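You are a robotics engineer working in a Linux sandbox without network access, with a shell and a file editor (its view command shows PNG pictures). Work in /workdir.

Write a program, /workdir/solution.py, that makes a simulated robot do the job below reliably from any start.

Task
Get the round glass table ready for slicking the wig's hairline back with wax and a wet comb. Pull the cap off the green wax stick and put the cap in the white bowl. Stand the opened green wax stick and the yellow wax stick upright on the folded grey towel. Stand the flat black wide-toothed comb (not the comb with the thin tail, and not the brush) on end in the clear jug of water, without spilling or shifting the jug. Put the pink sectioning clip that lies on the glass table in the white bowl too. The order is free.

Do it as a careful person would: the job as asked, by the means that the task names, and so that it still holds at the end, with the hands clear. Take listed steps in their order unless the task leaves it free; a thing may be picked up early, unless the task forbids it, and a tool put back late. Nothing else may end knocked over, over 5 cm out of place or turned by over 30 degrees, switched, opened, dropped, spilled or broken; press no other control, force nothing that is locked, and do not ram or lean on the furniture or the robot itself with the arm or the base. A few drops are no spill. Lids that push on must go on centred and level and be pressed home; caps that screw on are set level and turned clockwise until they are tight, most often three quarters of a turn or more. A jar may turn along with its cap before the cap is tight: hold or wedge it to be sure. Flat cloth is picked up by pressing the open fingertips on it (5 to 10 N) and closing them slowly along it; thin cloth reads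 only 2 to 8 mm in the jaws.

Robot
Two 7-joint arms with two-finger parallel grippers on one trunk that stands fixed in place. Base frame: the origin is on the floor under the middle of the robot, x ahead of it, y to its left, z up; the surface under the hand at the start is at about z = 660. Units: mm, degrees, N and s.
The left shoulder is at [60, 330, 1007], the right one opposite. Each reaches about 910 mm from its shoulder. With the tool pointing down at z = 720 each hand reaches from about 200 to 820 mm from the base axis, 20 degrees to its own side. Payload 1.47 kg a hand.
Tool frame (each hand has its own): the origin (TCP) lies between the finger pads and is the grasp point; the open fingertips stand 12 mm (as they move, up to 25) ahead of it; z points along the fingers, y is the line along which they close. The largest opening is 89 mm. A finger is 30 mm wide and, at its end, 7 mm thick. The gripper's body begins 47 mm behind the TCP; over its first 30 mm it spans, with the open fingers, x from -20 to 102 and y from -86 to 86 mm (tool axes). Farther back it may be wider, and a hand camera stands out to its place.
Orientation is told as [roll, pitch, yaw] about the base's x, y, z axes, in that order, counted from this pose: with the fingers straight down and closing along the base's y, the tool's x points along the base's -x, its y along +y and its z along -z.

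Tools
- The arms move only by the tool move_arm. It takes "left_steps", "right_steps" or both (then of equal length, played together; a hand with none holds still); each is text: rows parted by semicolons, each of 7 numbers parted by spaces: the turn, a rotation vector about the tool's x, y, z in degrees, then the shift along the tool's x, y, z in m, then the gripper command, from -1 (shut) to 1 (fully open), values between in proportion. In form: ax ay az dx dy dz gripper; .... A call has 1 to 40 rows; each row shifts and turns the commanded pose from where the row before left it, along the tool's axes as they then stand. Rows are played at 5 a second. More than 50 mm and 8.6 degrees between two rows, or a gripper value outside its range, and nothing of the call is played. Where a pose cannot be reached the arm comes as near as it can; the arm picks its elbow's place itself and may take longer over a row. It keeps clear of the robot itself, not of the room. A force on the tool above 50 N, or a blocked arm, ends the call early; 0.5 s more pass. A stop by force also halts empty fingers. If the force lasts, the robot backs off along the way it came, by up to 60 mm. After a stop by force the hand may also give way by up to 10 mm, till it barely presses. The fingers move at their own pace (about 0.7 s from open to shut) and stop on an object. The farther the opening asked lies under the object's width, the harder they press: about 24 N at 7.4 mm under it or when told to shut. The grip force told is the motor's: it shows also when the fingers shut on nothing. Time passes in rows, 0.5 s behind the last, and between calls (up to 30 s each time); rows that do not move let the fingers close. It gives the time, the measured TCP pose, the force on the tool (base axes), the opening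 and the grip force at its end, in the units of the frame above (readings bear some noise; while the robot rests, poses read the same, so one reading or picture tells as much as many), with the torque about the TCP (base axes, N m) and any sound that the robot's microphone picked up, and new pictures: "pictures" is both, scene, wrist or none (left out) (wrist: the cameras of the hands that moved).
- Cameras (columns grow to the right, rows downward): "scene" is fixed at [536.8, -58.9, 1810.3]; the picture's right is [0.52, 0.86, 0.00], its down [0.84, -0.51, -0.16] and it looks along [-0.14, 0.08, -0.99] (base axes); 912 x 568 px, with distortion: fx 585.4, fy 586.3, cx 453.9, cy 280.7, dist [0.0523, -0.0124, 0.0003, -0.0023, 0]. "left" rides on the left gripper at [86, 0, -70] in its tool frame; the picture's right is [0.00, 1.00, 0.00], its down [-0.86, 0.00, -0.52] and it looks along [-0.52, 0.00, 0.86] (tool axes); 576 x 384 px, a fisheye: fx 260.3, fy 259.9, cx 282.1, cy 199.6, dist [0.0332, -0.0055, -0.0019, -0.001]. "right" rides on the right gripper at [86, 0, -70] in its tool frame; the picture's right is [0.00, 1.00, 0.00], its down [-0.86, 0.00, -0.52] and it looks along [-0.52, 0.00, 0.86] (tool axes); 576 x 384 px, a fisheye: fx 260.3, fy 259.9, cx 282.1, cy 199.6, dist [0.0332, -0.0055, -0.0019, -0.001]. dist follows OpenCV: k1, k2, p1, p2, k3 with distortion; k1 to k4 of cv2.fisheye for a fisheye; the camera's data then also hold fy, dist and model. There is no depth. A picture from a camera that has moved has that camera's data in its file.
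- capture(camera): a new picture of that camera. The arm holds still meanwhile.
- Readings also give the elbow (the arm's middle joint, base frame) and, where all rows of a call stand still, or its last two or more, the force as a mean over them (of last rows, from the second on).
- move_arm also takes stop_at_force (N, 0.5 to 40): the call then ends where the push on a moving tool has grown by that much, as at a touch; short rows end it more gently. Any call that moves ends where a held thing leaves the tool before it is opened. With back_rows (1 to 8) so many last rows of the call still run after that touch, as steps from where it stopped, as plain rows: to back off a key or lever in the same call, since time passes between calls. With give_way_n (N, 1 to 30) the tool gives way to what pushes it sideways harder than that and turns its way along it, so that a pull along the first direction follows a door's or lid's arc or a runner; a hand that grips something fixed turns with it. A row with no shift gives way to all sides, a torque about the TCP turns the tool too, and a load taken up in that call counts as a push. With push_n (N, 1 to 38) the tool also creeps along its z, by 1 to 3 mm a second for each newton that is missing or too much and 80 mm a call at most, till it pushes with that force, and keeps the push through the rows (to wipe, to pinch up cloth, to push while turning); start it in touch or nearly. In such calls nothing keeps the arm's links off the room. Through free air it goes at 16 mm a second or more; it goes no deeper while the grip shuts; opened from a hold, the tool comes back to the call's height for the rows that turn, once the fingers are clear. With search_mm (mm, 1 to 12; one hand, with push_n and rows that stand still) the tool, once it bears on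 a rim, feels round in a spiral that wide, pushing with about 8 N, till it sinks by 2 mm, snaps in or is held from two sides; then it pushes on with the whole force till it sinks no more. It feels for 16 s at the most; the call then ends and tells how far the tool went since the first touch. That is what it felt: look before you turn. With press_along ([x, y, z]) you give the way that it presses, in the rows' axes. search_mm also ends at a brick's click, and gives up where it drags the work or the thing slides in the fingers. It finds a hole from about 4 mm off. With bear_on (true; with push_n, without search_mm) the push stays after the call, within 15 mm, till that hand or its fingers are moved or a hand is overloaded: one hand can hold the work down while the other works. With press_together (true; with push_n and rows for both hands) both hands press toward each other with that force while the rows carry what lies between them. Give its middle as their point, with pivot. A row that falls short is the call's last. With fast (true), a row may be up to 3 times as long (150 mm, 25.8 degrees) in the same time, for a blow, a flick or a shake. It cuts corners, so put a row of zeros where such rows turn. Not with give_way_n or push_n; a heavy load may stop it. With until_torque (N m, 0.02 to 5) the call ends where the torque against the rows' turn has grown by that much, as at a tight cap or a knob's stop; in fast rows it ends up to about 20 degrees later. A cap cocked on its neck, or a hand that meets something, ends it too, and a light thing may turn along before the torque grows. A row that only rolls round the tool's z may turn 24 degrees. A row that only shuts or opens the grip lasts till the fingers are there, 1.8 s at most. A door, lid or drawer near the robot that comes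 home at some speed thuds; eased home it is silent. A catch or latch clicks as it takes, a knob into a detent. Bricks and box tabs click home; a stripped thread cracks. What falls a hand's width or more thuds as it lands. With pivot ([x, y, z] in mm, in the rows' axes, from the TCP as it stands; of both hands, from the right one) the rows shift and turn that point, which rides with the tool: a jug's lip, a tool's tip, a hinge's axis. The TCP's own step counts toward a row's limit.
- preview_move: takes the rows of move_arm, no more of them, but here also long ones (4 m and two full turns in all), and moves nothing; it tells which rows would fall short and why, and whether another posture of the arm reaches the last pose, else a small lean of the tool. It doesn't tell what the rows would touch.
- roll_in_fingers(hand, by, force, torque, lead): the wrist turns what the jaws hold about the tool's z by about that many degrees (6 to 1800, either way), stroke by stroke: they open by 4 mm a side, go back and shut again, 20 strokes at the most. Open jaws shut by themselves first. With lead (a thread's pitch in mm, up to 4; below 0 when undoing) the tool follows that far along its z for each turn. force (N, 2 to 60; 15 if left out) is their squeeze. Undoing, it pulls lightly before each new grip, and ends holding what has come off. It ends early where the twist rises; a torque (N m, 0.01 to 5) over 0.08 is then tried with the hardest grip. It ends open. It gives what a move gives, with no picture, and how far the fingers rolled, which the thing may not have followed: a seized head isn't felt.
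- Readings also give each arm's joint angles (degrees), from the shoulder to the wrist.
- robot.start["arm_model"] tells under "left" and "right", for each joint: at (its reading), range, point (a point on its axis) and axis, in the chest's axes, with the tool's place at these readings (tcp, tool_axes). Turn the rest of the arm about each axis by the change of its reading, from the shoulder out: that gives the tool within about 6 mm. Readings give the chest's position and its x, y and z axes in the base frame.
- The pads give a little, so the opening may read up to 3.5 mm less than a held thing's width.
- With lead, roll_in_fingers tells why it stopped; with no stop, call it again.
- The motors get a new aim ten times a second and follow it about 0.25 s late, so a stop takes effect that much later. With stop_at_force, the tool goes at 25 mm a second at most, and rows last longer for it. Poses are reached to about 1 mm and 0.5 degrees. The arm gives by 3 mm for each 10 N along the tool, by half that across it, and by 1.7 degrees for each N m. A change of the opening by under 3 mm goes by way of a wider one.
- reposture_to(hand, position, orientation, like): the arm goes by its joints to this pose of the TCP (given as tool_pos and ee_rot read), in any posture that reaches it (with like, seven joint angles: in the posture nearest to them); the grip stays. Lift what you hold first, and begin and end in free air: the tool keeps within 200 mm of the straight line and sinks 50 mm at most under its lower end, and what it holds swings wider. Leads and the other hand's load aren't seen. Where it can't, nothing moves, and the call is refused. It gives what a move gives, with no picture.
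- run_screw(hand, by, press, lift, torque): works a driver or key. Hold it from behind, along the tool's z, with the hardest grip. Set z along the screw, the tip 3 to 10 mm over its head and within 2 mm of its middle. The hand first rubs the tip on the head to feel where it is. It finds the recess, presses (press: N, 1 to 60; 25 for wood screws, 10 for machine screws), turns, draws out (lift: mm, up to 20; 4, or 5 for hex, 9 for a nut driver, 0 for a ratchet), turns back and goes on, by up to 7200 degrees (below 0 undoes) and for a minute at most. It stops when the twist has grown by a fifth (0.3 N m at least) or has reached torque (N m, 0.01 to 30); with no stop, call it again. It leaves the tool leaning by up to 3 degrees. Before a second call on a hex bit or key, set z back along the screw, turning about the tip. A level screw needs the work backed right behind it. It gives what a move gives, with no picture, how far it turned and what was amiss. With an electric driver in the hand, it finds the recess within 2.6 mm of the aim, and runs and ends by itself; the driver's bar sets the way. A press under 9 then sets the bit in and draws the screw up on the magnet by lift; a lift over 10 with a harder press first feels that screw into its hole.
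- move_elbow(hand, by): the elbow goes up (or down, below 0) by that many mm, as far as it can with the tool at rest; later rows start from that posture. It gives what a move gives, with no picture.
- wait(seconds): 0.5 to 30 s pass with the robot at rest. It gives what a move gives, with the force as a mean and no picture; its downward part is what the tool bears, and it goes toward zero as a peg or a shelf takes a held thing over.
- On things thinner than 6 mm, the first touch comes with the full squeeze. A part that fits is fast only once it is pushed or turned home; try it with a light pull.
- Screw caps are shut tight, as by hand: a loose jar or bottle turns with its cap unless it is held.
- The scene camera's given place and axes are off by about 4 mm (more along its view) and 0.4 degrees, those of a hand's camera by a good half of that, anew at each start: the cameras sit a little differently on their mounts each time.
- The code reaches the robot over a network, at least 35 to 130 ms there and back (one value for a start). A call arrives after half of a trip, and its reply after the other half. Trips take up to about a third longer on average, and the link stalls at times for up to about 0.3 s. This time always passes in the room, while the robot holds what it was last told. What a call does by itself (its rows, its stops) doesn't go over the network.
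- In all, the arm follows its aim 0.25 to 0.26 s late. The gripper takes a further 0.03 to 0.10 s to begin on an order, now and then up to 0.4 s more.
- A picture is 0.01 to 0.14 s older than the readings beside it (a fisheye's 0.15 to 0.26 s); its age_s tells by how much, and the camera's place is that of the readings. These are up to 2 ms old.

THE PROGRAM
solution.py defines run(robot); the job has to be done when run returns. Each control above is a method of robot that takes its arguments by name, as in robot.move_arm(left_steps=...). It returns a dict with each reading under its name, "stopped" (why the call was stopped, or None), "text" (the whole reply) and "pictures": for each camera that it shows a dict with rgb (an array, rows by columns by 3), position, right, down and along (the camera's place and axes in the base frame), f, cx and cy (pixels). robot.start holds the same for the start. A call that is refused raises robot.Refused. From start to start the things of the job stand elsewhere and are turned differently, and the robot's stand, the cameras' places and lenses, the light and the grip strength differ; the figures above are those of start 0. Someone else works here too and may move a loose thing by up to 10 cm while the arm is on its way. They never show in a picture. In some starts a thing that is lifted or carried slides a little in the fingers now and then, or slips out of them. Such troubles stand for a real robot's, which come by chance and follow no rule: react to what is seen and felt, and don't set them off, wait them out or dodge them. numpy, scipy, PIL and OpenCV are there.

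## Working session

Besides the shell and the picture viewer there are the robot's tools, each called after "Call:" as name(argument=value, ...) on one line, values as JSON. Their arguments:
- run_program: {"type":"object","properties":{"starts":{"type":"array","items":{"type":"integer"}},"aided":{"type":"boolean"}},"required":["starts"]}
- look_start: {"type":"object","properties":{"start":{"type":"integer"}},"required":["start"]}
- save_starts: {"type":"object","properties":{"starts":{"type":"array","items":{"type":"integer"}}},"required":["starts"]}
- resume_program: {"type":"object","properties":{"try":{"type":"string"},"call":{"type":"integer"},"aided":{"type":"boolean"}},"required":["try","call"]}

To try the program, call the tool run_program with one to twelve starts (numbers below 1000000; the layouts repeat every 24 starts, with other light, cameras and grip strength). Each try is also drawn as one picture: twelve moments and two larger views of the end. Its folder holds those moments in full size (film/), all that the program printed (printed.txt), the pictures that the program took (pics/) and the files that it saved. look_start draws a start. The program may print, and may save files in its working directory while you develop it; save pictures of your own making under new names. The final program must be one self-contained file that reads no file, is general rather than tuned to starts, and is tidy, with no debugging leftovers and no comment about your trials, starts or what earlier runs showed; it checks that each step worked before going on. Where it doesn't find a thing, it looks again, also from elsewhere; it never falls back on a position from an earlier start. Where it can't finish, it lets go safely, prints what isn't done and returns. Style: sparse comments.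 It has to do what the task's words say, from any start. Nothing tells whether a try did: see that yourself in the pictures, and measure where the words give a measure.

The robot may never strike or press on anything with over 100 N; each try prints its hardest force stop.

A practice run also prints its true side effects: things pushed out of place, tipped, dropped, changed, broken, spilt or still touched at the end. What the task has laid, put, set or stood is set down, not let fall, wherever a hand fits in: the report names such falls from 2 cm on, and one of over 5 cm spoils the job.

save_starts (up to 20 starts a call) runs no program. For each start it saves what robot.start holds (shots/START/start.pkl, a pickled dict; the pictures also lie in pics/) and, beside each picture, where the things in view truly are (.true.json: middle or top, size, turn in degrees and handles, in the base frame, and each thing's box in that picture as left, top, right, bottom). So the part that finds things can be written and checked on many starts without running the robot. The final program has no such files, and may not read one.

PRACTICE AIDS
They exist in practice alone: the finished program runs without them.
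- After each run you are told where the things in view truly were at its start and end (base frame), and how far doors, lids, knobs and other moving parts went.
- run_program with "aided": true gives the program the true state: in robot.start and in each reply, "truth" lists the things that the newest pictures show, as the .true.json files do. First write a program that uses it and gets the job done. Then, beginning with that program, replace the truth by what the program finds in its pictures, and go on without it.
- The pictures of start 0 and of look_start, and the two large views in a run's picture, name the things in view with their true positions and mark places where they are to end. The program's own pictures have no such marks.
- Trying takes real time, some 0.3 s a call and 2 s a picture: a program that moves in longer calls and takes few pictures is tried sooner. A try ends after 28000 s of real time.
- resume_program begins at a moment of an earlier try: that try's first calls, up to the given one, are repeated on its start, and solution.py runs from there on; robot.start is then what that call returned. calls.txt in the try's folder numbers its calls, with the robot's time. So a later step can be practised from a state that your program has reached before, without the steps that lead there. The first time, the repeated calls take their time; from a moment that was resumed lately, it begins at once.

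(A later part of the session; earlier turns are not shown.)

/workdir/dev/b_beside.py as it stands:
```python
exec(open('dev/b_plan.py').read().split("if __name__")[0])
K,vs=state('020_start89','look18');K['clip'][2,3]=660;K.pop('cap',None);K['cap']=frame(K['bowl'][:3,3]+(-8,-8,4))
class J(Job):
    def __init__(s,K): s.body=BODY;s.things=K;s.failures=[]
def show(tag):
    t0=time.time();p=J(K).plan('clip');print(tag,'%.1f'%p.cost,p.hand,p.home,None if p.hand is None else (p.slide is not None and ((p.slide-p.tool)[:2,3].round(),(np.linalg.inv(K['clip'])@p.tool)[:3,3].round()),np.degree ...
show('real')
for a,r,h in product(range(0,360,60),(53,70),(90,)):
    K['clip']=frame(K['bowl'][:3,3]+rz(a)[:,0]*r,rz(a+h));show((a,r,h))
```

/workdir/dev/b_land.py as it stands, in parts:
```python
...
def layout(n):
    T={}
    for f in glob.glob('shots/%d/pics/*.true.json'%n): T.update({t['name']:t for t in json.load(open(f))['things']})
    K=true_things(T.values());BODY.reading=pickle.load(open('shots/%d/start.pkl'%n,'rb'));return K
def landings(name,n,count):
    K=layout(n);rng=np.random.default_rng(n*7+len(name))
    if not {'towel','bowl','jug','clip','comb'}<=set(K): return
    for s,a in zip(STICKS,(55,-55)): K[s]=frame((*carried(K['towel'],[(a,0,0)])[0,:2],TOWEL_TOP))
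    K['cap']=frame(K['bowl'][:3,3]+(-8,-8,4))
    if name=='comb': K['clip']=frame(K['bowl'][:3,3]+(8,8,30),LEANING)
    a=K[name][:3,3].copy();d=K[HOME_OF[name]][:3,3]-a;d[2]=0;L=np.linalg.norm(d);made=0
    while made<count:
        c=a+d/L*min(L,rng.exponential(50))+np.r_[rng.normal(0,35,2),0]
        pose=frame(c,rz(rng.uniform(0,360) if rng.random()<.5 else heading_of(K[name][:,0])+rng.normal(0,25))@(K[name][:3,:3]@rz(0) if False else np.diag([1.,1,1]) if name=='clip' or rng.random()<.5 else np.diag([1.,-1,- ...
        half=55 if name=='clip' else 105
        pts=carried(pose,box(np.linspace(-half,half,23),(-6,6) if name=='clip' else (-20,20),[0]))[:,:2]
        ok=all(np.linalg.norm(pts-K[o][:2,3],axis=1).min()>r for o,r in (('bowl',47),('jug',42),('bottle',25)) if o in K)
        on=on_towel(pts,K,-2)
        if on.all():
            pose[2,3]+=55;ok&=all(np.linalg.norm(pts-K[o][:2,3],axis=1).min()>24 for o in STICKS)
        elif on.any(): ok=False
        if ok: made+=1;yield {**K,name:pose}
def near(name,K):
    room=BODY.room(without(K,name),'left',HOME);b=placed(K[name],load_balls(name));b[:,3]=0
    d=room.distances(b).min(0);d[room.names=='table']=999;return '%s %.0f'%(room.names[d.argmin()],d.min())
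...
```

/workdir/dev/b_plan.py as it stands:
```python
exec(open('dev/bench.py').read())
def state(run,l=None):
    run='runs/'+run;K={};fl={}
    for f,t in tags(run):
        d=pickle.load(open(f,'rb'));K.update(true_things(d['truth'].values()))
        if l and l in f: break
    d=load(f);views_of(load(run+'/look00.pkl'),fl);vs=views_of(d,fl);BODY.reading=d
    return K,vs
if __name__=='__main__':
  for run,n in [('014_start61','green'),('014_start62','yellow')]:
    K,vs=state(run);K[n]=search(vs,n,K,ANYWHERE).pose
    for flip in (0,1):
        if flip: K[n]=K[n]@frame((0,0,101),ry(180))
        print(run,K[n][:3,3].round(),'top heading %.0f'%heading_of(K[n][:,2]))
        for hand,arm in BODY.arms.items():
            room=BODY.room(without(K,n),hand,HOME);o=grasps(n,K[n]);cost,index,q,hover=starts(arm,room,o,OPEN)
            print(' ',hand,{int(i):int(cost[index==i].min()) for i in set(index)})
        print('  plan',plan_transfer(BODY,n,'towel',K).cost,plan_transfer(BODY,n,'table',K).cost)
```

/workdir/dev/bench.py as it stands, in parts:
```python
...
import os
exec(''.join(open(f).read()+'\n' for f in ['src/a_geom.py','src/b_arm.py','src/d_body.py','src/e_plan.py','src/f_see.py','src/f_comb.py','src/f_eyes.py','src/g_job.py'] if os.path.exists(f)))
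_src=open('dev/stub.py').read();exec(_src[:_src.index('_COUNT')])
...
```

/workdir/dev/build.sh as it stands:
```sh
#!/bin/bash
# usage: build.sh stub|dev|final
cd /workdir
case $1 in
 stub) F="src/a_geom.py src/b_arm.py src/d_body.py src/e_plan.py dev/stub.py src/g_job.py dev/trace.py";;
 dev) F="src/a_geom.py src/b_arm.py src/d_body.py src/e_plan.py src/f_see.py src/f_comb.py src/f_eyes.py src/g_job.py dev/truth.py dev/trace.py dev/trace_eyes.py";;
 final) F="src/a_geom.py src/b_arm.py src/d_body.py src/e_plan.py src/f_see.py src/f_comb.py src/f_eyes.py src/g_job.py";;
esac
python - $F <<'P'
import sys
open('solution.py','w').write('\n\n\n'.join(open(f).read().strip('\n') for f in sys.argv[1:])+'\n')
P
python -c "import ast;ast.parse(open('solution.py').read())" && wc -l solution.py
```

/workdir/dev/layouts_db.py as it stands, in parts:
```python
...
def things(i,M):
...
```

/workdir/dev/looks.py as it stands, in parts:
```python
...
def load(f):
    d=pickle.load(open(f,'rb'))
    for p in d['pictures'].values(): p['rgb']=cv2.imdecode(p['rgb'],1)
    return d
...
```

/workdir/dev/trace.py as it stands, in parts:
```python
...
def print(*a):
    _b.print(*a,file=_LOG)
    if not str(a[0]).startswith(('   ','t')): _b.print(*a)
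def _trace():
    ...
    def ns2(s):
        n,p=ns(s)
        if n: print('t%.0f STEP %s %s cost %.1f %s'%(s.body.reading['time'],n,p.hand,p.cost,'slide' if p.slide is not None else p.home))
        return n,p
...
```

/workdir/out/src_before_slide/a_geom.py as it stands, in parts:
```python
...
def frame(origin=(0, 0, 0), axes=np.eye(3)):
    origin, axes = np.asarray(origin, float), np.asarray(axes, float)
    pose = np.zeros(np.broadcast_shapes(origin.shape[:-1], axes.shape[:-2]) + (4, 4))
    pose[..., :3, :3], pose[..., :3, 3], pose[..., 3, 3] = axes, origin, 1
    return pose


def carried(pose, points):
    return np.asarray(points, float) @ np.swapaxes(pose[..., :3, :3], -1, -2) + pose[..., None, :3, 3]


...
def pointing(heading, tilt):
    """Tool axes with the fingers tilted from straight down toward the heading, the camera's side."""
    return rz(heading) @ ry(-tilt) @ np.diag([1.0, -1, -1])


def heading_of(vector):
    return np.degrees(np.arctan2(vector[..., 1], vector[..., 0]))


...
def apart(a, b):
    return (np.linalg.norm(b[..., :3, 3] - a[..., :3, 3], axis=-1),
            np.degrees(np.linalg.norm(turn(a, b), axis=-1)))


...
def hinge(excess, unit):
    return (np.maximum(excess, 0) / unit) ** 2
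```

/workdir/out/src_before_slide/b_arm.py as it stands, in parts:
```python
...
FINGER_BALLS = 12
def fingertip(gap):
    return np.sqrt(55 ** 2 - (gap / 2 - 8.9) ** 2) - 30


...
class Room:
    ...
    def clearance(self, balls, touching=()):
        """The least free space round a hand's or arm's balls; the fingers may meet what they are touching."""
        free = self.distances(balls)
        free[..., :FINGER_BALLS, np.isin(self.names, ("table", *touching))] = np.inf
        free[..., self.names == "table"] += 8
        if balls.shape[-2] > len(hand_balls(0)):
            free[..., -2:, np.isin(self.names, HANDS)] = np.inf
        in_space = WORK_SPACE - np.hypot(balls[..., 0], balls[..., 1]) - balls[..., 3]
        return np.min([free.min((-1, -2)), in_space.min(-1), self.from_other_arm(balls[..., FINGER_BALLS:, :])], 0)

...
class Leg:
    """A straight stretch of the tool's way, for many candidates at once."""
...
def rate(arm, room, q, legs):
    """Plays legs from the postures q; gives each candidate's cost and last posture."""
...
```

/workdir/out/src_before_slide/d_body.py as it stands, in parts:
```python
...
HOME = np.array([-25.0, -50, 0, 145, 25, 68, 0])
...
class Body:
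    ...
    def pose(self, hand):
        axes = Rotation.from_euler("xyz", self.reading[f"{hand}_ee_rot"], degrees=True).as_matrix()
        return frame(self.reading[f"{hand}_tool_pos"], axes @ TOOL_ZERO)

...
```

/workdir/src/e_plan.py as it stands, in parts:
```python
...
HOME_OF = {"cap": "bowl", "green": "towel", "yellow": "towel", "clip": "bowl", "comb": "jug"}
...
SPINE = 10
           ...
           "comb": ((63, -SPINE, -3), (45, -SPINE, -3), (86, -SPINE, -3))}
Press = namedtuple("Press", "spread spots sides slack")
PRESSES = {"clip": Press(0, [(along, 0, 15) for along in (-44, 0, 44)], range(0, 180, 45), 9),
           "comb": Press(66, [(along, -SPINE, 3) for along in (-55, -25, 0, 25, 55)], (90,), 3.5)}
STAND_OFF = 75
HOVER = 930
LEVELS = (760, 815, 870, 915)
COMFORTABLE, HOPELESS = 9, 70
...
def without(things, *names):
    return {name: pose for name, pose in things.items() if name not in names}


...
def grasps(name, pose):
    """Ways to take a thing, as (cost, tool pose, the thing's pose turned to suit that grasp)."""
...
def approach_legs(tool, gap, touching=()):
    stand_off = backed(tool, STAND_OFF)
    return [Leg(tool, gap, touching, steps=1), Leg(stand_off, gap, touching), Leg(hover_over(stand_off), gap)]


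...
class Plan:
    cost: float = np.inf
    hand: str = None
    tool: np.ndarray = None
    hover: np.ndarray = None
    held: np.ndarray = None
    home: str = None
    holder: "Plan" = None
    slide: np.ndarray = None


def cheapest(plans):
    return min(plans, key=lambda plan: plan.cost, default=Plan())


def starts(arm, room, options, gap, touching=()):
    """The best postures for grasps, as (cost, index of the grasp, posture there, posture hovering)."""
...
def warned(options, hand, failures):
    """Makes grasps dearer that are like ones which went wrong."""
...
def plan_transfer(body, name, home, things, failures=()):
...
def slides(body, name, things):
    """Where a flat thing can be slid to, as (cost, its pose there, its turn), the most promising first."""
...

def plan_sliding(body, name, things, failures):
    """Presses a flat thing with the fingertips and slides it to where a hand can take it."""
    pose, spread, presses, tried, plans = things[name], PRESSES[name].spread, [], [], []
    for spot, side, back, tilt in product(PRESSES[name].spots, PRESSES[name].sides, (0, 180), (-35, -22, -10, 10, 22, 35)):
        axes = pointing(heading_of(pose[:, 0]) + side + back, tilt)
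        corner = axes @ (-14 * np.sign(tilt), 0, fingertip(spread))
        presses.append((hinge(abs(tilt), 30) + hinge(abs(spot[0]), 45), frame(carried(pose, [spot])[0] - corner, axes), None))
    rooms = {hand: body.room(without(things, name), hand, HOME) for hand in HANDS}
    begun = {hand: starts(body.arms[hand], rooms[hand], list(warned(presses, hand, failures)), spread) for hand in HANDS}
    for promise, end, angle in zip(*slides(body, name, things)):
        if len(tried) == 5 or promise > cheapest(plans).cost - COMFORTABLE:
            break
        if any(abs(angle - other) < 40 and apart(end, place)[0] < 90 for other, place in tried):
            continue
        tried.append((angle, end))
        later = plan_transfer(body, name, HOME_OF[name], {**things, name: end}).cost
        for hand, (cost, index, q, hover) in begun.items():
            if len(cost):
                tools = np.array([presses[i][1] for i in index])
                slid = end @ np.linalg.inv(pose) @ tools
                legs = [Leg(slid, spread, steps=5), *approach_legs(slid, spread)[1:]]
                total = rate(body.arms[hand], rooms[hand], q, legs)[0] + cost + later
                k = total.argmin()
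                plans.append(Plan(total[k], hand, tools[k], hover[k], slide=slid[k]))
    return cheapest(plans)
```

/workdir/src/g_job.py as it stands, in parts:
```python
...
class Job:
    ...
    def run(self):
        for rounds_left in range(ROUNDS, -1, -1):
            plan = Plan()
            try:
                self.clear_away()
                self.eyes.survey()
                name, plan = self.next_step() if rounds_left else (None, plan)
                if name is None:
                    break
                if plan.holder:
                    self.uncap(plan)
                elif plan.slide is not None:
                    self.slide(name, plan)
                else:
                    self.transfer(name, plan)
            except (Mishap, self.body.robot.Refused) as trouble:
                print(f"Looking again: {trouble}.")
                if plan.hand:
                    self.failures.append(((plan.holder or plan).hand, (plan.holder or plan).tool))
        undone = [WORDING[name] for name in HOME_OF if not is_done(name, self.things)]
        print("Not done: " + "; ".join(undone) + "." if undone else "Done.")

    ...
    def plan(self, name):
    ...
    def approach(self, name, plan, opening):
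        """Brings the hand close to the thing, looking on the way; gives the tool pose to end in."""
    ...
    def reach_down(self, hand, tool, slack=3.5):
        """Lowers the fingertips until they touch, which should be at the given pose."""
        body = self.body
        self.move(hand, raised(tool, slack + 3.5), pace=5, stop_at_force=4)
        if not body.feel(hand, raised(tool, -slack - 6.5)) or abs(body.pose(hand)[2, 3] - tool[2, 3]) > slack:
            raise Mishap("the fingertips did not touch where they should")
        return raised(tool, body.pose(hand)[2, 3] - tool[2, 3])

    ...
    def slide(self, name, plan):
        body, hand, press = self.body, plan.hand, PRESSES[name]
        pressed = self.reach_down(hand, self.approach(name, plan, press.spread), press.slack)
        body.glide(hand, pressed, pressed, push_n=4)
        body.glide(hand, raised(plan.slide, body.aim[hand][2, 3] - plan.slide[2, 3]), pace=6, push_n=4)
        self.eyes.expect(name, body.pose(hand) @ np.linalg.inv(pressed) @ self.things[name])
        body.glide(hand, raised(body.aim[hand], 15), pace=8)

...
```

View /workdir/out/m.png

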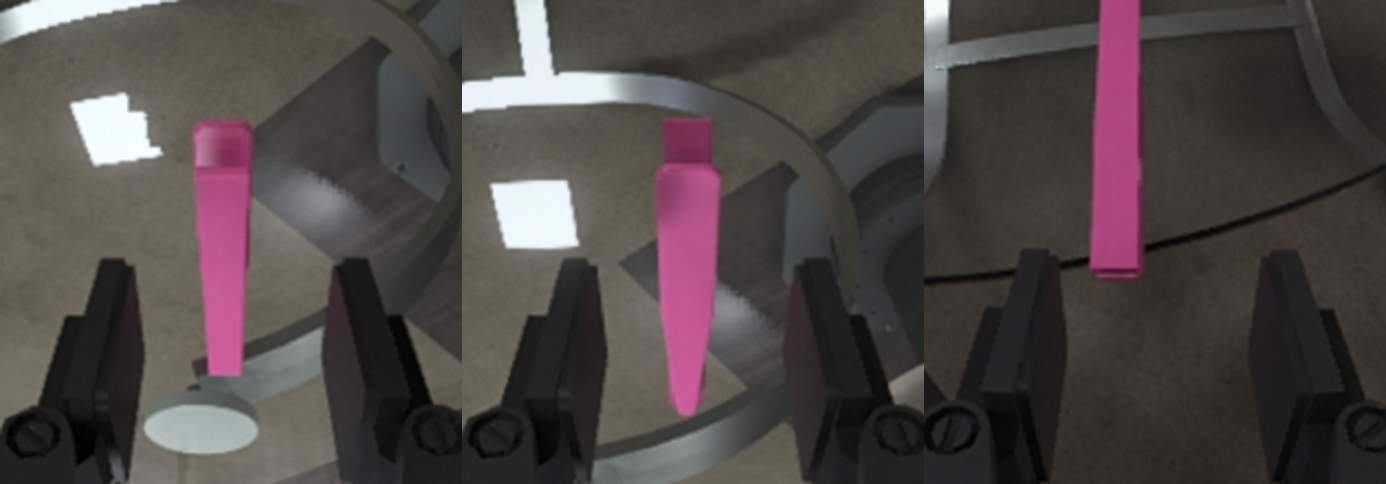

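```bash
cd /workdir && python - <<'E'
s=open('src/e_plan.py').read()
s=s.replace("Press(0, [(along, 0, 15) for along in (-44, 0, 44)], range(0, 180, 45), 9)","Press(0, [(along, 0, 13) for along in (-46, 0, 46)], range(0, 180, 45), 10)")
open('src/e_plan.py','w').write(s)
s=open('src/b_arm.py').read()
s=s.replace('''        free[..., self.names == "table"] += 8
''','''        free[..., :FINGER_BALLS, self.names == "bowl"] += 12
        free[..., self.names == "table"] += 8
''')
open('src/b_arm.py','w').write(s)
E
export OMP_NUM_THREADS=1; sed -i 's/range(0,360,60),(53,70)/range(0,360,120),(53,62)/' dev/b_beside.py; python dev/b_beside.py; tail -12 runs/023_start1/calls.txt; dev/build.sh dev; echo "for _n in ('cap','green','yellow','comb'): HOME_OF.pop(_n)" >> solution.py
```

```text
real 16.1 left None ((array([14., 53.]), array([53., -7., 39.])), np.float64(10.0)) 8.8s
(0, 53, 90) 25.7 left None ((array([125., -10.]), array([53., -7., 39.])), np.float64(10.0)) 14.0s
(0, 62, 90) 16.8 left None ((array([38., 46.]), array([53., -7., 39.])), np.float64(10.0)) 4.6s
(120, 53, 90) 25.5 left None ((array([ 25., 150.]), array([-53.,  -7.,  39.])), np.float64(10.0)) 14.7s
(120, 62, 90) 16.7 left None ((array([15., 60.]), array([-53.,  -7.,  39.])), np.float64(10.0)) 4.5s
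(240, 53, 90) 40.8 right None ((array([ 32., -13.]), array([53., -7., 39.])), np.float64(10.0)) 4.2s
(240, 62, 90) 26.7 left None ((array([60.,  0.]), array([53., -7., 39.])), np.float64(10.0)) 4.2s
30 50.7 s move_arm
31 53.1 s move_arm
32 56.3 s move_arm
33 57.5 s move_arm
34 60.5 s move_arm
35 62.9 s move_arm
36 65.0 s reposture_to
37 67.0 s reposture_to
38 68.7 s move_arm
39 68.8 s capture
40 69.0 s capture
41 69.1 s capture
1721 solution.py
```

Call:
resume_program(try="023_start1", call=38, aided=true)

```text
start 1: the program ran to its end; ended at 180 s after 63 calls; force stops 0; side effects: none; picture: runs/024_start1/film.png
truly, at the start (base frame, mm): green hair wax stick middle [361.0, -361.0, 718.0], turned 45.0 degrees; tint bowl middle [242.0, -242.0, 689.0], turned 141.0 degrees; folded hand towel middle [561.0, -118.0, 687.0], turned 129.0 degrees; yellow hair wax stick middle [459.0, -569.0, 718.0], turned 23.0 degrees; wide-tooth comb middle [234.0, -52.0, 663.0], turned -145.0 degrees; water jug middle [674.0, -367.0, 717.0], turned 140.0 degrees; sectioning clip middle [333.0, -503.0, 665.0], turned 38.0 degrees; yellow stick wax middle [459.0, -569.0, 760.0], slid to 8.0 (shut 0.0, open 8.0); wax stick cap middle [361.0, -361.0, 766.0], turned 45.0 degrees; pink clip jaw middle [333.0, -503.0, 672.0], turned to -0.0 degrees (shut 0.0, open 28.0); yellow wax stick twist base middle [459.0, -569.0, 666.0], turned to 540.0 degrees (shut 0.0, open 540.0); green wax stick twist base middle [361.0, -361.0, 666.0], turned to -0.0 degrees (shut 0.0, open 540.0); foam mousse pump middle [637.0, 140.0, 821.0], slid to -0.0 (shut 0.0, open 13.0); tail comb middle [608.0, -559.0, 662.0], turned 70.0 degrees
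truly, at the end (base frame, mm): green hair wax stick middle [361.0, -361.0, 718.0], turned 45.0 degrees; tint bowl middle [240.0, -244.0, 689.0], turned 144.0 degrees; folded hand towel middle [561.0, -118.0, 687.0], turned 129.0 degrees; yellow hair wax stick middle [459.0, -569.0, 718.0], turned 23.0 degrees; wide-tooth comb middle [234.0, -52.0, 663.0], turned -145.0 degrees; water jug middle [674.0, -367.0, 717.0], turned 140.0 degrees; sectioning clip middle [256.0, -254.0, 695.0], turned 89.0 degrees; wax stick cap middle [361.0, -361.0, 766.0], turned 45.0 degrees; yellow stick wax middle [459.0, -569.0, 760.0], slid to 8.0 (shut 0.0, open 8.0); pink clip jaw middle [255.0, -251.0, 701.0], turned to -0.0 degrees (shut 0.0, open 28.0); foam mousse pump middle [637.0, 140.0, 821.0], slid to -0.0 (shut 0.0, open 13.0)
truly, parts that move: yellow stick wax slides from 0 (shut) to 8 (open) mm: 8 at the start, 8 to 8 on the way, 8 at the end; pink clip jaw turns from 0 (shut) to 28 (open) degrees: -0 at the start, -0 to 7.2 on the way, -0 at the end; yellow wax stick twist base turns from 0 (shut) to 540 (open) degrees: 540 at the start, 540 to 540 on the way, 540 at the end; green wax stick twist base turns from 0 (shut) to 540 (open) degrees: -0 at the start, -0 to -0 on the way, -0 at the end; foam mousse pump slides from 0 (shut) to 13 (open) mm: -0 at the start, -0 to -0 on the way, -0 at the end
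Done.
```

```bash
cd /workdir && grep -v -E "^      (towel|bottle|jug|yellow|green|comb)" runs/024_start1/log.txt | cut -c1-170 | sed -n 1,80p
```

```text
   look00 survey t68 cpu1 shift [0. 0. 0.]
      bowl: ANY bowl q0.72 s0.93 v1.0 e6.2 -> at [ 236. -255.  660.] ERR 7
      clip: ANY clip q0.56 s0.70 v0.2 e9.4 -> at [ 266. -209.  660.] ERR 9
      bowl: bowl q0.83 s0.94 v1.5 e5.5 -> at [ 240. -248.  660.] ERR 2
      clip: clip q0.61 s0.86 v0.5 e9.3 -> at [ 271. -198.  660.] ERR 4
t68 STEP clip left cost 15.5 slide
   look01 left clip - t99 cpu24 shift [4. 8. 0.]
      clip: clip q0.78 s0.54 v0.4 e6.9 -> at [ 269. -197.  660.] ERR 4
   look02 left clip - t102 cpu24 shift [4. 8. 0.]
      clip: clip q0.86 s0.88 v0.7 e3.6 -> at [ 268. -198.  660.] ERR 3
   look03 left clip - t104 cpu24 shift [4. 8. 0.]
      clip: clip q0.80 s0.80 v0.6 e4.4 -> kept ERR 3
   t109 l [ 320. -216.  704.] gap 0.1 touch 
   look04 survey t122 cpu24 shift [4. 8. 0.]
      bowl: bowl q0.80 s0.97 v1.3 e6.0 -> kept ERR 2
      clip: clip q0.73 s0.95 v1.3 e6.1 -> at [ 321. -198.  659.] ERR 2
t122 STEP clip left cost 0.2 bowl
   look05 left clip - t140 cpu33 shift [4. 8. 0.]
      clip: clip q0.81 s0.95 v0.7 e4.1 -> at [ 325. -195.  659.] ERR 5
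   look06 left clip - t142 cpu33 shift [4. 8. 0.]
      clip: clip q0.83 s0.98 v0.7 e3.3 -> at [ 320. -194.  659.] ERR 3
   look07 left clip - t144 cpu33 shift [4. 8. 0.]
      clip: clip q0.84 s0.97 v0.8 e3.2 -> at [ 320. -194.  659.] ERR 3
   t149 l [ 348. -201.  686.] gap 41.9 touch 
   look08 left bowl clip t161 cpu34 shift [4. 8. 0.]
      bowl: bowl q0.87 s0.40 v0.6 e8.7 -> kept ERR 2
   t169 l [ 258. -268.  729.] gap 13.3 touch 
   look09 survey t180 cpu34 shift [4. 8. 0.]
      bowl: bowl q0.76 s0.79 v1.0 e7.4 -> kept ERR 4
      clip: clip q0.84 s0.91 v1.3 e6.0 -> at [ 260. -260.  701.] ERR 7
Done.
```

```bash
cd /workdir && python - <<'E'
s=open('src/g_job.py').read()
s=s.replace('''        pressed = self.reach_down(hand, self.approach(name, plan, press.spread), press.slack)
''','''        tool = self.approach(name, plan, press.spread)
        pressed = self.reach_down(hand, tool, press.slack)
''')
s=s.replace("body.pose(hand) @ np.linalg.inv(pressed) @ self.things[name]","plan.slide @ np.linalg.inv(tool) @ self.things[name]")
open('src/g_job.py','w').write(s)
s=open('dev/b_land.py').read()
s=s.replace("rng.exponential(50))+np.r_[rng.normal(0,35,2),0]","rng.exponential(90))+np.r_[rng.normal(0,50,2),0]")
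s=s.replace("        if ok: made+=1","        if ok and float(near(name,{**K,name:pose}).split()[1])<25: made+=1")
s=s.replace("    while made<count:\n","    for _ in range(400):\n        if made==count: break\n")
open('dev/b_land.py','w').write(s)
E
export OMP_NUM_THREADS=1 OPENBLAS_NUM_THREADS=1; time (timeout 570 python dev/b_land.py clip 0 4 > out/l0.txt & timeout 570 python dev/b_land.py clip 1 4 > out/l1.txt; wait); cat out/l0.txt out/l1.txt
```

```text
6 [215.  93. 660.] h163 plate 11 cost 38 slide
14 [744.  63. 660.] h-146 jug 0 cost 31 slide
46 >30: 2 >50: 0 hopeless: 0
7 [ 271. -147.  660.] h-77 bowl 10 cost 45 slide
48 >30: 1 >50: 0 hopeless: 0
real	4m26.576s
user	7m15.720s
sys	0m35.013s
```

```bash
cd /workdir; export OMP_NUM_THREADS=1 OPENBLAS_NUM_THREADS=1; time (timeout 570 python dev/b_land.py comb 0 4 > out/l0.txt & timeout 570 python dev/b_land.py comb 1 4 > out/l1.txt; wait); cat out/l0.txt out/l1.txt
```

```text
0 [625. -56. 663.] h-116 jug 0 cost 33 slide
4 [880. -19. 663.] h-78 jug 5 cost inf None
8 [148. -24. 663.] h-129 plate 0 cost inf None
10 [575. 158. 718.] h71 towel 1 cost 44 slide
12 [816.  82. 663.] h82 jug 0 cost 144 slide
12 [940.  72. 663.] h-170 jug 0 cost inf None
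14 [182.  79. 663.] h-94 plate 18 cost inf None
16 [869.  17. 663.] h-12 jug 0 cost inf None
20 [208. 188. 663.] h168 plate 0 cost 34 slide
20 [113. 162. 663.] h93 plate 0 cost inf None
22 [785. -13. 663.] h-97 jug 0 cost inf None
22 [783.  54. 663.] h-140 jug 10 cost 36 jug
22 [941.  73. 663.] h-81 jug 11 cost inf None
42 >30: 13 >50: 9 hopeless: 9
3 [186. 349. 663.] h-147 plate 0 cost 59 slide
7 [186. 246. 663.] h7 plate 0 cost 34 slide
7 [183. 258. 663.] h151 plate 0 cost 42 slide
13 [159. 169. 663.] h-56 plate 0 cost inf None
17 [824. -34. 663.] h-7 jug 0 cost inf None
17 [696.  27. 663.] h-42 towel 24 cost inf None
19 [156. 202. 663.] h-111 plate 0 cost inf None
23 [180. 235. 663.] h86 plate 15 cost 41 slide
23 [ 98. 211. 663.] h-91 plate 0 cost inf None
23 [165. 169. 663.] h-90 plate 6 cost inf None
47 >30: 10 >50: 7 hopeless: 6
real	6m39.743s
user	10m9.228s
sys	0m50.213s
```

```bash
cd /workdir && cp out/bad_comb0.pkl out/badA0.pkl; cp out/bad_comb1.pkl out/badA1.pkl; cat > dev/b_bad.py <<'E'
exec(open('dev/b_land.py').read().split("if __name__")[0])
mode=sys.argv[2]
if mode=='teeth': PRESSES['comb']=Press(66,[(a,-SPINE,3) for a in (-55,-25,0,25,55)]+[(a,13,3) for a in (-55,-25)],(90,),3.5)
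if mode=='shut': PRESSES['comb']=Press(0,[(-92,-SPINE,3),(-92,13,3),(92,-SPINE,3)],range(0,180,45),3.5)
for n,K in pickle.load(open('out/badA%s.pkl'%sys.argv[1],'rb')):
    layout(n);p=plan_sliding(BODY,'comb',K,[])
    print(mode,n,K['comb'][:3,3].round(),'h%.0f'%heading_of(K['comb'][:,0]),near('comb',K),'%.0f'%(p.cost+9),flush=True)
E
export OMP_NUM_THREADS=1 OPENBLAS_NUM_THREADS=1; for m in teeth shut; do (timeout 280 python dev/b_bad.py 0 $m > out/l0$m.txt & timeout 280 python dev/b_bad.py 1 $m > out/l1$m.txt; wait); done; paste <(cat out/l0teeth.txt out/l1teeth.txt) <(cat out/l0shut.txt out/l1shut.txt | awk '{print "shut",$NF}')
```

```text
Traceback (most recent call last):
Traceback (most recent call last):
  File "/workdir/dev/b_bad.py", line 1, in <module>
    exec(open('dev/b_land.py').read().split("if __name__")[0])
    ~~~~^^^^^^^^^^^^^^^^^^^^^^^^^^^^^^^^^^^^^^^^^^^^^^^^^^^^^^
  File "<string>", line 1
    exec(open('dev/b_plan.py').read().split("
                                            ^
SyntaxError: unterminated string literal (detected at line 1)
  File "/workdir/dev/b_bad.py", line 1, in <module>
    exec(open('dev/b_land.py').read().split("if __name__")[0])
    ~~~~^^^^^^^^^^^^^^^^^^^^^^^^^^^^^^^^^^^^^^^^^^^^^^^^^^^^^^
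  File "<string>", line 1
    exec(open('dev/b_plan.py').read().split("
                                            ^
SyntaxError: unterminated string literal (detected at line 1)
Traceback (most recent call last):
Traceback (most recent call last):
  File "/workdir/dev/b_bad.py", line 1, in <module>
    exec(open('dev/b_land.py').read().split("if __name__")[0])
    ~~~~^^^^^^^^^^^^^^^^^^^^^^^^^^^^^^^^^^^^^^^^^^^^^^^^^^^^^^
  File "<string>", line 1
    exec(open('dev/b_plan.py').read().split("
                                            ^
SyntaxError: unterminated string literal (detected at line 1)
  File "/workdir/dev/b_bad.py", line 1, in <module>
    exec(open('dev/b_land.py').read().split("if __name__")[0])
    ~~~~^^^^^^^^^^^^^^^^^^^^^^^^^^^^^^^^^^^^^^^^^^^^^^^^^^^^^^
  File "<string>", line 1
    exec(open('dev/b_plan.py').read().split("
                                            ^
SyntaxError: unterminated string literal (detected at line 1)
```

```bash
cd /workdir && sed -i '1s/.*/exec(open("dev\/b_land.py").read().rsplit("if __name__",1)[0])/' dev/b_bad.py; export OMP_NUM_THREADS=1 OPENBLAS_NUM_THREADS=1; for m in teeth shut; do (timeout 280 python dev/b_bad.py 0 $m > out/l0$m.txt & timeout 280 python dev/b_bad.py 1 $m > out/l1$m.txt; wait); done; paste <(cat out/l0teeth.txt out/l1teeth.txt) <(cat out/l0shut.txt out/l1shut.txt | awk '{print "shut",$NF}')
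```

```text
teeth 0 [625. -56. 663.] h-116 jug 0 33	shut 34
teeth 4 [880. -19. 663.] h-78 jug 5 inf	shut inf
teeth 8 [148. -24. 663.] h-129 plate 0 inf	shut 17
teeth 10 [575. 158. 718.] h71 towel 1 42	shut 34
teeth 12 [816.  82. 663.] h82 jug 0 144	shut inf
teeth 12 [940.  72. 663.] h-170 jug 0 inf	shut inf
teeth 14 [182.  79. 663.] h-94 plate 18 17	shut 18
teeth 16 [869.  17. 663.] h-12 jug 0 inf	shut inf
teeth 20 [208. 188. 663.] h168 plate 0 34	shut 44
teeth 20 [113. 162. 663.] h93 plate 0 inf	shut inf
teeth 22 [785. -13. 663.] h-97 jug 0 inf	shut 16
teeth 22 [783.  54. 663.] h-140 jug 10 inf	shut 20
teeth 22 [941.  73. 663.] h-81 jug 11 inf	shut inf
teeth 3 [186. 349. 663.] h-147 plate 0 20	shut 31
teeth 7 [186. 246. 663.] h7 plate 0 34	shut 16
teeth 7 [183. 258. 663.] h151 plate 0 42	shut 37
teeth 13 [159. 169. 663.] h-56 plate 0 inf	shut 23
teeth 17 [824. -34. 663.] h-7 jug 0 inf	shut 122
teeth 17 [696.  27. 663.] h-42 towel 24 15	shut 20
teeth 19 [156. 202. 663.] h-111 plate 0 inf	shut 18
teeth 23 [180. 235. 663.] h86 plate 15 41	shut 54
teeth 23 [ 98. 211. 663.] h-91 plate 0 inf	shut inf
teeth 23 [165. 169. 663.] h-90 plate 6 inf	shut inf
```

```bash
cd /workdir && python - <<'E'
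s=open('src/e_plan.py').read()
a=s.index('Press = namedtuple');b=s.index('STAND_OFF = 75')
s=s[:a]+'''Press = namedtuple("Press", "spread spots sides slack")
PRESSES = {"clip": [Press(0, [(along, 0, 13) for along in (-46, 0, 46)], range(0, 360, 45), 10)],
           "comb": [Press(66, [(along, -SPINE, 3) for along in (-55, -25, 0, 25, 55)], (-90, 90), 3.5),
                    Press(0, [(-92, -SPINE, 3), (-92, 13, 3), (92, -SPINE, 3)], range(0, 360, 45), 3.5)]}
'''+s[b:]
s=s.replace('''    slide: np.ndarray = None
''','''    press: Press = None
    slide: np.ndarray = None
''')
a=s.index('def plan_sliding(')
s=s[:a]+'''def pressings(press, pose):
    """Ways to put the fingertips on a flat thing, in the form of grasps."""
    for spot, side, tilt in product(press.spots, press.sides, (-35, -22, -10, 10, 22, 35)):
        axes = pointing(heading_of(pose[:, 0]) + side, tilt)
        corner = axes @ (-14 * np.sign(tilt), 0, fingertip(press.spread))
        yield hinge(abs(tilt), 30) + hinge(abs(spot[0]), 40), frame(carried(pose, [spot])[0] - corner, axes), None


def plan_sliding(body, name, things, failures):
    """Presses a flat thing with the fingertips and slides it to where a hand can take it."""
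    pose, begun, tried, plans = things[name], [], [], []
    for (hand, arm), press in product(body.arms.items(), PRESSES[name]):
        room = body.room(without(things, name), hand, HOME)
        options = list(warned(pressings(press, pose), hand, failures))
        cost, index, q, hover = starts(arm, room, options, press.spread)
        if len(cost):
            begun.append((hand, room, press, np.array([options[i][1] for i in index]), cost, q, hover))
    for promise, end, angle in zip(*slides(body, name, things)) if begun else ():
        if len(tried) == 5 or promise > cheapest(plans).cost - COMFORTABLE:
            break
        if any(abs(angle - other) < 40 and apart(end, place)[0] < 90 for other, place in tried):
            continue
        tried.append((angle, end))
        later = plan_transfer(body, name, HOME_OF[name], {**things, name: end}).cost
        for hand, room, press, tools, cost, q, hover in begun:
            slid = end @ np.linalg.inv(pose) @ tools
            legs = [Leg(slid, press.spread, steps=5), *approach_legs(slid, press.spread)[1:]]
            total = rate(body.arms[hand], room, q, legs)[0] + cost + later
            k = total.argmin()
            plans.append(Plan(total[k], hand, tools[k], hover[k], press=press, slide=slid[k]))
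    return cheapest(plans)
'''
open('src/e_plan.py','w').write(s)
s=open('src/g_job.py').read()
s=s.replace("body, hand, press = self.body, plan.hand, PRESSES[name]","body, hand, press = self.body, plan.hand, plan.press").replace("elif plan.slide is not None:","elif plan.press:")
open('src/g_job.py','w').write(s)
s=open('dev/trace.py').read()
s=s.replace("'slide' if p.slide is not None","'slide%d'%p.press.spread if p.slide is not None")
open('dev/trace.py','w').write(s)
E
dev/build.sh dev
```

```text
1730 solution.py
```

Call:
run_program(starts=[126,127,128,129,130,131,132,133,134,135,136,137], aided=true)

```text
start 126: the program ran to its end; ended at 937 s after 464 calls; force stops 1, the hardest at 50 N; side effects: none; picture: runs/025_start126/film.png
truly, at the start (base frame, mm): green hair wax stick middle [560.0, 0.0, 718.0], turned 90.0 degrees; tint bowl middle [251.0, 150.0, 689.0], turned -111.0 degrees; folded hand towel middle [521.0, 245.0, 687.0], turned 78.0 degrees; yellow hair wax stick middle [777.0, -78.0, 718.0], turned 68.0 degrees; wide-tooth comb middle [279.0, 357.0, 663.0], turned 19.0 degrees; water jug middle [767.0, 263.0, 717.0], turned -83.0 degrees; sectioning clip middle [669.0, -97.0, 665.0], turned -162.0 degrees; wax stick cap middle [560.0, 0.0, 766.0], turned 90.0 degrees; green wax stick twist base middle [560.0, 0.0, 666.0], turned to -0.0 degrees (shut 0.0, open 540.0); foam mousse pump middle [401.0, 550.0, 821.0], slid to -0.0 (shut 0.0, open 13.0); pink clip jaw middle [670.0, -96.0, 672.0], turned to -0.0 degrees (shut 0.0, open 28.0); yellow stick wax middle [777.0, -78.0, 760.0], slid to 8.0 (shut 0.0, open 8.0)
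truly, at the end (base frame, mm): green hair wax stick middle [533.0, 299.0, 774.0], turned 150.0 degrees; tint bowl middle [251.0, 150.0, 689.0], turned -111.0 degrees; folded hand towel middle [521.0, 245.0, 687.0], turned 78.0 degrees; yellow hair wax stick middle [509.0, 190.0, 774.0], turned 98.0 degrees; wide-tooth comb middle [278.0, 359.0, 663.0], turned 19.0 degrees; water jug middle [767.0, 263.0, 717.0], turned -83.0 degrees; sectioning clip middle [232.0, 152.0, 695.0], turned -64.0 degrees; foam mousse pump middle [401.0, 550.0, 821.0], slid to -0.0 (shut 0.0, open 13.0); yellow stick wax middle [509.0, 190.0, 815.0], slid to 8.0 (shut 0.0, open 8.0); foam mousse bottle middle [400.0, 550.0, 733.0], turned 90.0 degrees; green wax stick twist base middle [533.0, 299.0, 721.0], turned to 0.1 degrees (shut 0.0, open 540.0); yellow wax stick twist base middle [509.0, 190.0, 721.0], turned to 540.0 degrees (shut 0.0, open 540.0)
truly, parts that move: green wax stick twist base turns from 0 (shut) to 540 (open) degrees: -0 at the start, -0 to 0.1 on the way, 0.1 at the end; foam mousse pump slides from 0 (shut) to 13 (open) mm: -0 at the start, -0 to -0 on the way, -0 at the end; pink clip jaw turns from 0 (shut) to 28 (open) degrees: -0 at the start, -0 to -0 on the way, -0 at the end; yellow stick wax slides from 0 (shut) to 8 (open) mm: 8 at the start, 8 to 8 on the way, 8 at the end; yellow wax stick twist base turns from 0 (shut) to 540 (open) degrees: 540 at the start, 539.8 to 540 on the way, 540 at the end
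Looking again: the fingertips did not touch where they should.
Looking again: stopped in row 6 (left hand): the force on the tool changed by as much as was asked; the commanded pose now lies on the row's line, as far along as the tool got.
Looking again: the fingertips did not touch where they should.
Looking again: stopped in row 6 (left hand): the force on the tool changed by as much as was asked; the commanded pose now lies on the row's line, as far along as the tool got.
Looking again: the fingertips did not touch where they should.
Looking again: stopped in row 6 (left hand): the force on the tool changed by as much as was asked; the commanded pose now lies on the row's line, as far along as the tool got.
Looking again: the fingertips did not touch where they should.
Looking again: the fingertips did not touch where they should.
Looking again: the fingertips did not touch where they should.
Looking again: the fingertips did not touch where they should.
Looking again: the fingertips did not touch where they should.
Looking again: the fingertips did not touch where they should.
Looking again: the fingertips did not touch where they should.
Looking again: the fingertips did not touch where they should.
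Not done: the comb does not stand in the jug.

start 127: the program ran to its end; ended at 760 s after 440 calls; force stops 0; side effects: none; picture: runs/025_start127/film.png
truly, at the start (base frame, mm): green hair wax stick middle [510.0, -100.0, 718.0], turned 90.0 degrees; tint bowl middle [323.0, -127.0, 689.0], turned 85.0 degrees; folded hand towel middle [454.0, 216.0, 687.0], turned -169.0 degrees; yellow hair wax stick middle [727.0, -177.0, 718.0], turned 68.0 degrees; wide-tooth comb middle [222.0, 167.0, 663.0], turned 71.0 degrees; water jug middle [668.0, -4.0, 717.0], turned 129.0 degrees; sectioning clip middle [555.0, -239.0, 665.0], turned 172.0 degrees; wax stick cap middle [510.0, -100.0, 766.0], turned 90.0 degrees; foam mousse pump middle [351.0, 450.0, 821.0], slid to -0.0 (shut 0.0, open 13.0); pink clip jaw middle [556.0, -239.0, 672.0], turned to -0.0 degrees (shut 0.0, open 28.0); green wax stick twist base middle [510.0, -100.0, 666.0], turned to -0.0 degrees (shut 0.0, open 540.0); yellow stick wax middle [727.0, -177.0, 760.0], slid to 8.0 (shut 0.0, open 8.0)
truly, at the end (base frame, mm): green hair wax stick middle [514.0, 231.0, 774.0], turned 31.0 degrees; tint bowl middle [323.0, -127.0, 689.0], turned 85.0 degrees; folded hand towel middle [454.0, 216.0, 687.0], turned -169.0 degrees; yellow hair wax stick middle [407.0, 210.0, 774.0], turned 53.0 degrees; wide-tooth comb middle [224.0, 94.0, 663.0], turned 71.0 degrees; water jug middle [668.0, -4.0, 717.0], turned 129.0 degrees; sectioning clip middle [304.0, -137.0, 696.0], turned -102.0 degrees; foam mousse pump middle [351.0, 450.0, 821.0], slid to -0.0 (shut 0.0, open 13.0); yellow stick wax middle [407.0, 210.0, 815.0], slid to 8.0 (shut 0.0, open 8.0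); foam mousse bottle middle [350.0, 450.0, 733.0], turned 90.0 degrees; green wax stick twist base middle [514.0, 231.0, 721.0], turned to 0.0 degrees (shut 0.0, open 540.0)
truly, parts that move: foam mousse pump slides from 0 (shut) to 13 (open) mm: -0 at the start, -0 to -0 on the way, -0 at the end; pink clip jaw turns from 0 (shut) to 28 (open) degrees: -0 at the start, -0 to -0 on the way, -0 at the end; green wax stick twist base turns from 0 (shut) to 540 (open) degrees: -0 at the start, -0 to 0.1 on the way, 0 at the end; yellow stick wax slides from 0 (shut) to 8 (open) mm: 8 at the start, 8 to 8 on the way, 8 at the end; yellow wax stick twist base turns from 0 (shut) to 540 (open) degrees: 540 at the start, 540 to 540 on the way, 540 at the end
Looking again: the fingertips did not touch where they should.
Looking again: the fingertips did not touch where they should.
Looking again: the fingertips did not touch where they should.
Looking again: the fingertips did not touch where they should.
Looking again: the fingertips did not touch where they should.
Looking again: the fingertips did not touch where they should.
Looking again: the fingertips did not touch where they should.
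Looking again: the fingertips did not touch where they should.
Looking again: the fingertips did not touch where they should.
Looking again: the fingertips did not touch where they should.
Looking again: the fingertips did not touch where they should.
Looking again: the fingertips did not touch where they should.
Looking again: the fingertips did not touch where they should.
Looking again: the fingertips did not touch where they should.
Not done: the comb does not stand in the jug.

start 128: the program ran to its end; ended at 731 s after 416 calls; force stops 0; side effects: none; picture: runs/025_start128/film.png
truly, at the start (base frame, mm): green hair wax stick middle [361.0, -361.0, 718.0], turned 45.0 degrees; tint bowl middle [226.0, -301.0, 689.0], turned -40.0 degrees; folded hand towel middle [488.0, -127.0, 687.0], turned 131.0 degrees; yellow hair wax stick middle [459.0, -569.0, 718.0], turned 23.0 degrees; wide-tooth comb middle [223.0, -29.0, 663.0], turned 51.0 degrees; water jug middle [715.0, -395.0, 717.0], turned 178.0 degrees; sectioning clip middle [530.0, -465.0, 665.0], turned 23.0 degrees; wax stick cap middle [361.0, -361.0, 766.0], turned 45.0 degrees; green wax stick twist base middle [361.0, -361.0, 666.0], turned to -0.0 degrees (shut 0.0, open 540.0); yellow stick wax middle [459.0, -569.0, 760.0], slid to 8.0 (shut 0.0, open 8.0); foam mousse pump middle [637.0, 140.0, 821.0], slid to -0.0 (shut 0.0, open 13.0); pink clip jaw middle [530.0, -465.0, 672.0], turned to -0.0 degrees (shut 0.0, open 28.0); foam mousse bottle middle [636.0, 141.0, 733.0], turned 45.0 degrees; yellow wax stick twist base middle [459.0, -569.0, 666.0], turned to 540.0 degrees (shut 0.0, open 540.0)
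truly, at the end (base frame, mm): green hair wax stick middle [454.0, -86.0, 774.0], turned 75.0 degrees; tint bowl middle [226.0, -302.0, 689.0], turned -40.0 degrees; folded hand towel middle [488.0, -127.0, 687.0], turned 131.0 degrees; yellow hair wax stick middle [524.0, -167.0, 774.0], turned 98.0 degrees; wide-tooth comb middle [224.0, -28.0, 663.0], turned 51.0 degrees; water jug middle [715.0, -395.0, 717.0], turned 178.0 degrees; sectioning clip middle [202.0, -300.0, 696.0], turned -62.0 degrees; yellow stick wax middle [524.0, -167.0, 815.0], slid to 8.0 (shut 0.0, open 8.0); pink clip jaw middle [204.0, -302.0, 702.0], turned to -0.0 degrees (shut 0.0, open 28.0); wax stick cap middle [240.0, -300.0, 681.0], turned -32.0 degrees; foam mousse pump middle [637.0, 140.0, 821.0], slid to -0.0 (shut 0.0, open 13.0)
truly, parts that move: green wax stick twist base turns from 0 (shut) to 540 (open) degrees: -0 at the start, -0 to 2.3 on the way, 2.3 at the end; yellow stick wax slides from 0 (shut) to 8 (open) mm: 8 at the start, 8 to 8 on the way, 8 at the end; foam mousse pump slides from 0 (shut) to 13 (open) mm: -0 at the start, -0 to -0 on the way, -0 at the end; pink clip jaw turns from 0 (shut) to 28 (open) degrees: -0 at the start, -0 to -0 on the way, -0 at the end; yellow wax stick twist base turns from 0 (shut) to 540 (open) degrees: 540 at the start, 539.7 to 540 on the way, 539.7 at the end
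Looking again: the fingertips did not touch where they should.
Looking again: the fingertips did not touch where they should.
Looking again: the fingertips did not touch where they should.
Looking again: the fingertips did not touch where they should.
Looking again: stopped in row 6 (right hand): the force on the tool changed by as much as was asked; the commanded pose now lies on the row's line, as far along as the tool got.
Looking again: something is in the way to the comb.
Looking again: the fingertips did not touch where they should.
Looking again: the fingertips did not touch where they should.
Looking again: the fingertips did not touch where they should.
Looking again: the fingertips did not touch where they should.
Looking again: the fingertips did not touch where they should.
Looking again: the fingertips did not touch where they should.
Looking again: the fingertips did not touch where they should.
Looking again: the comb is not where it was.
Not done: the comb does not stand in the jug.

start 129: the program ran to its end; ended at 787 s after 442 calls; force stops 0; side effects: none; picture: runs/025_start129/film.png
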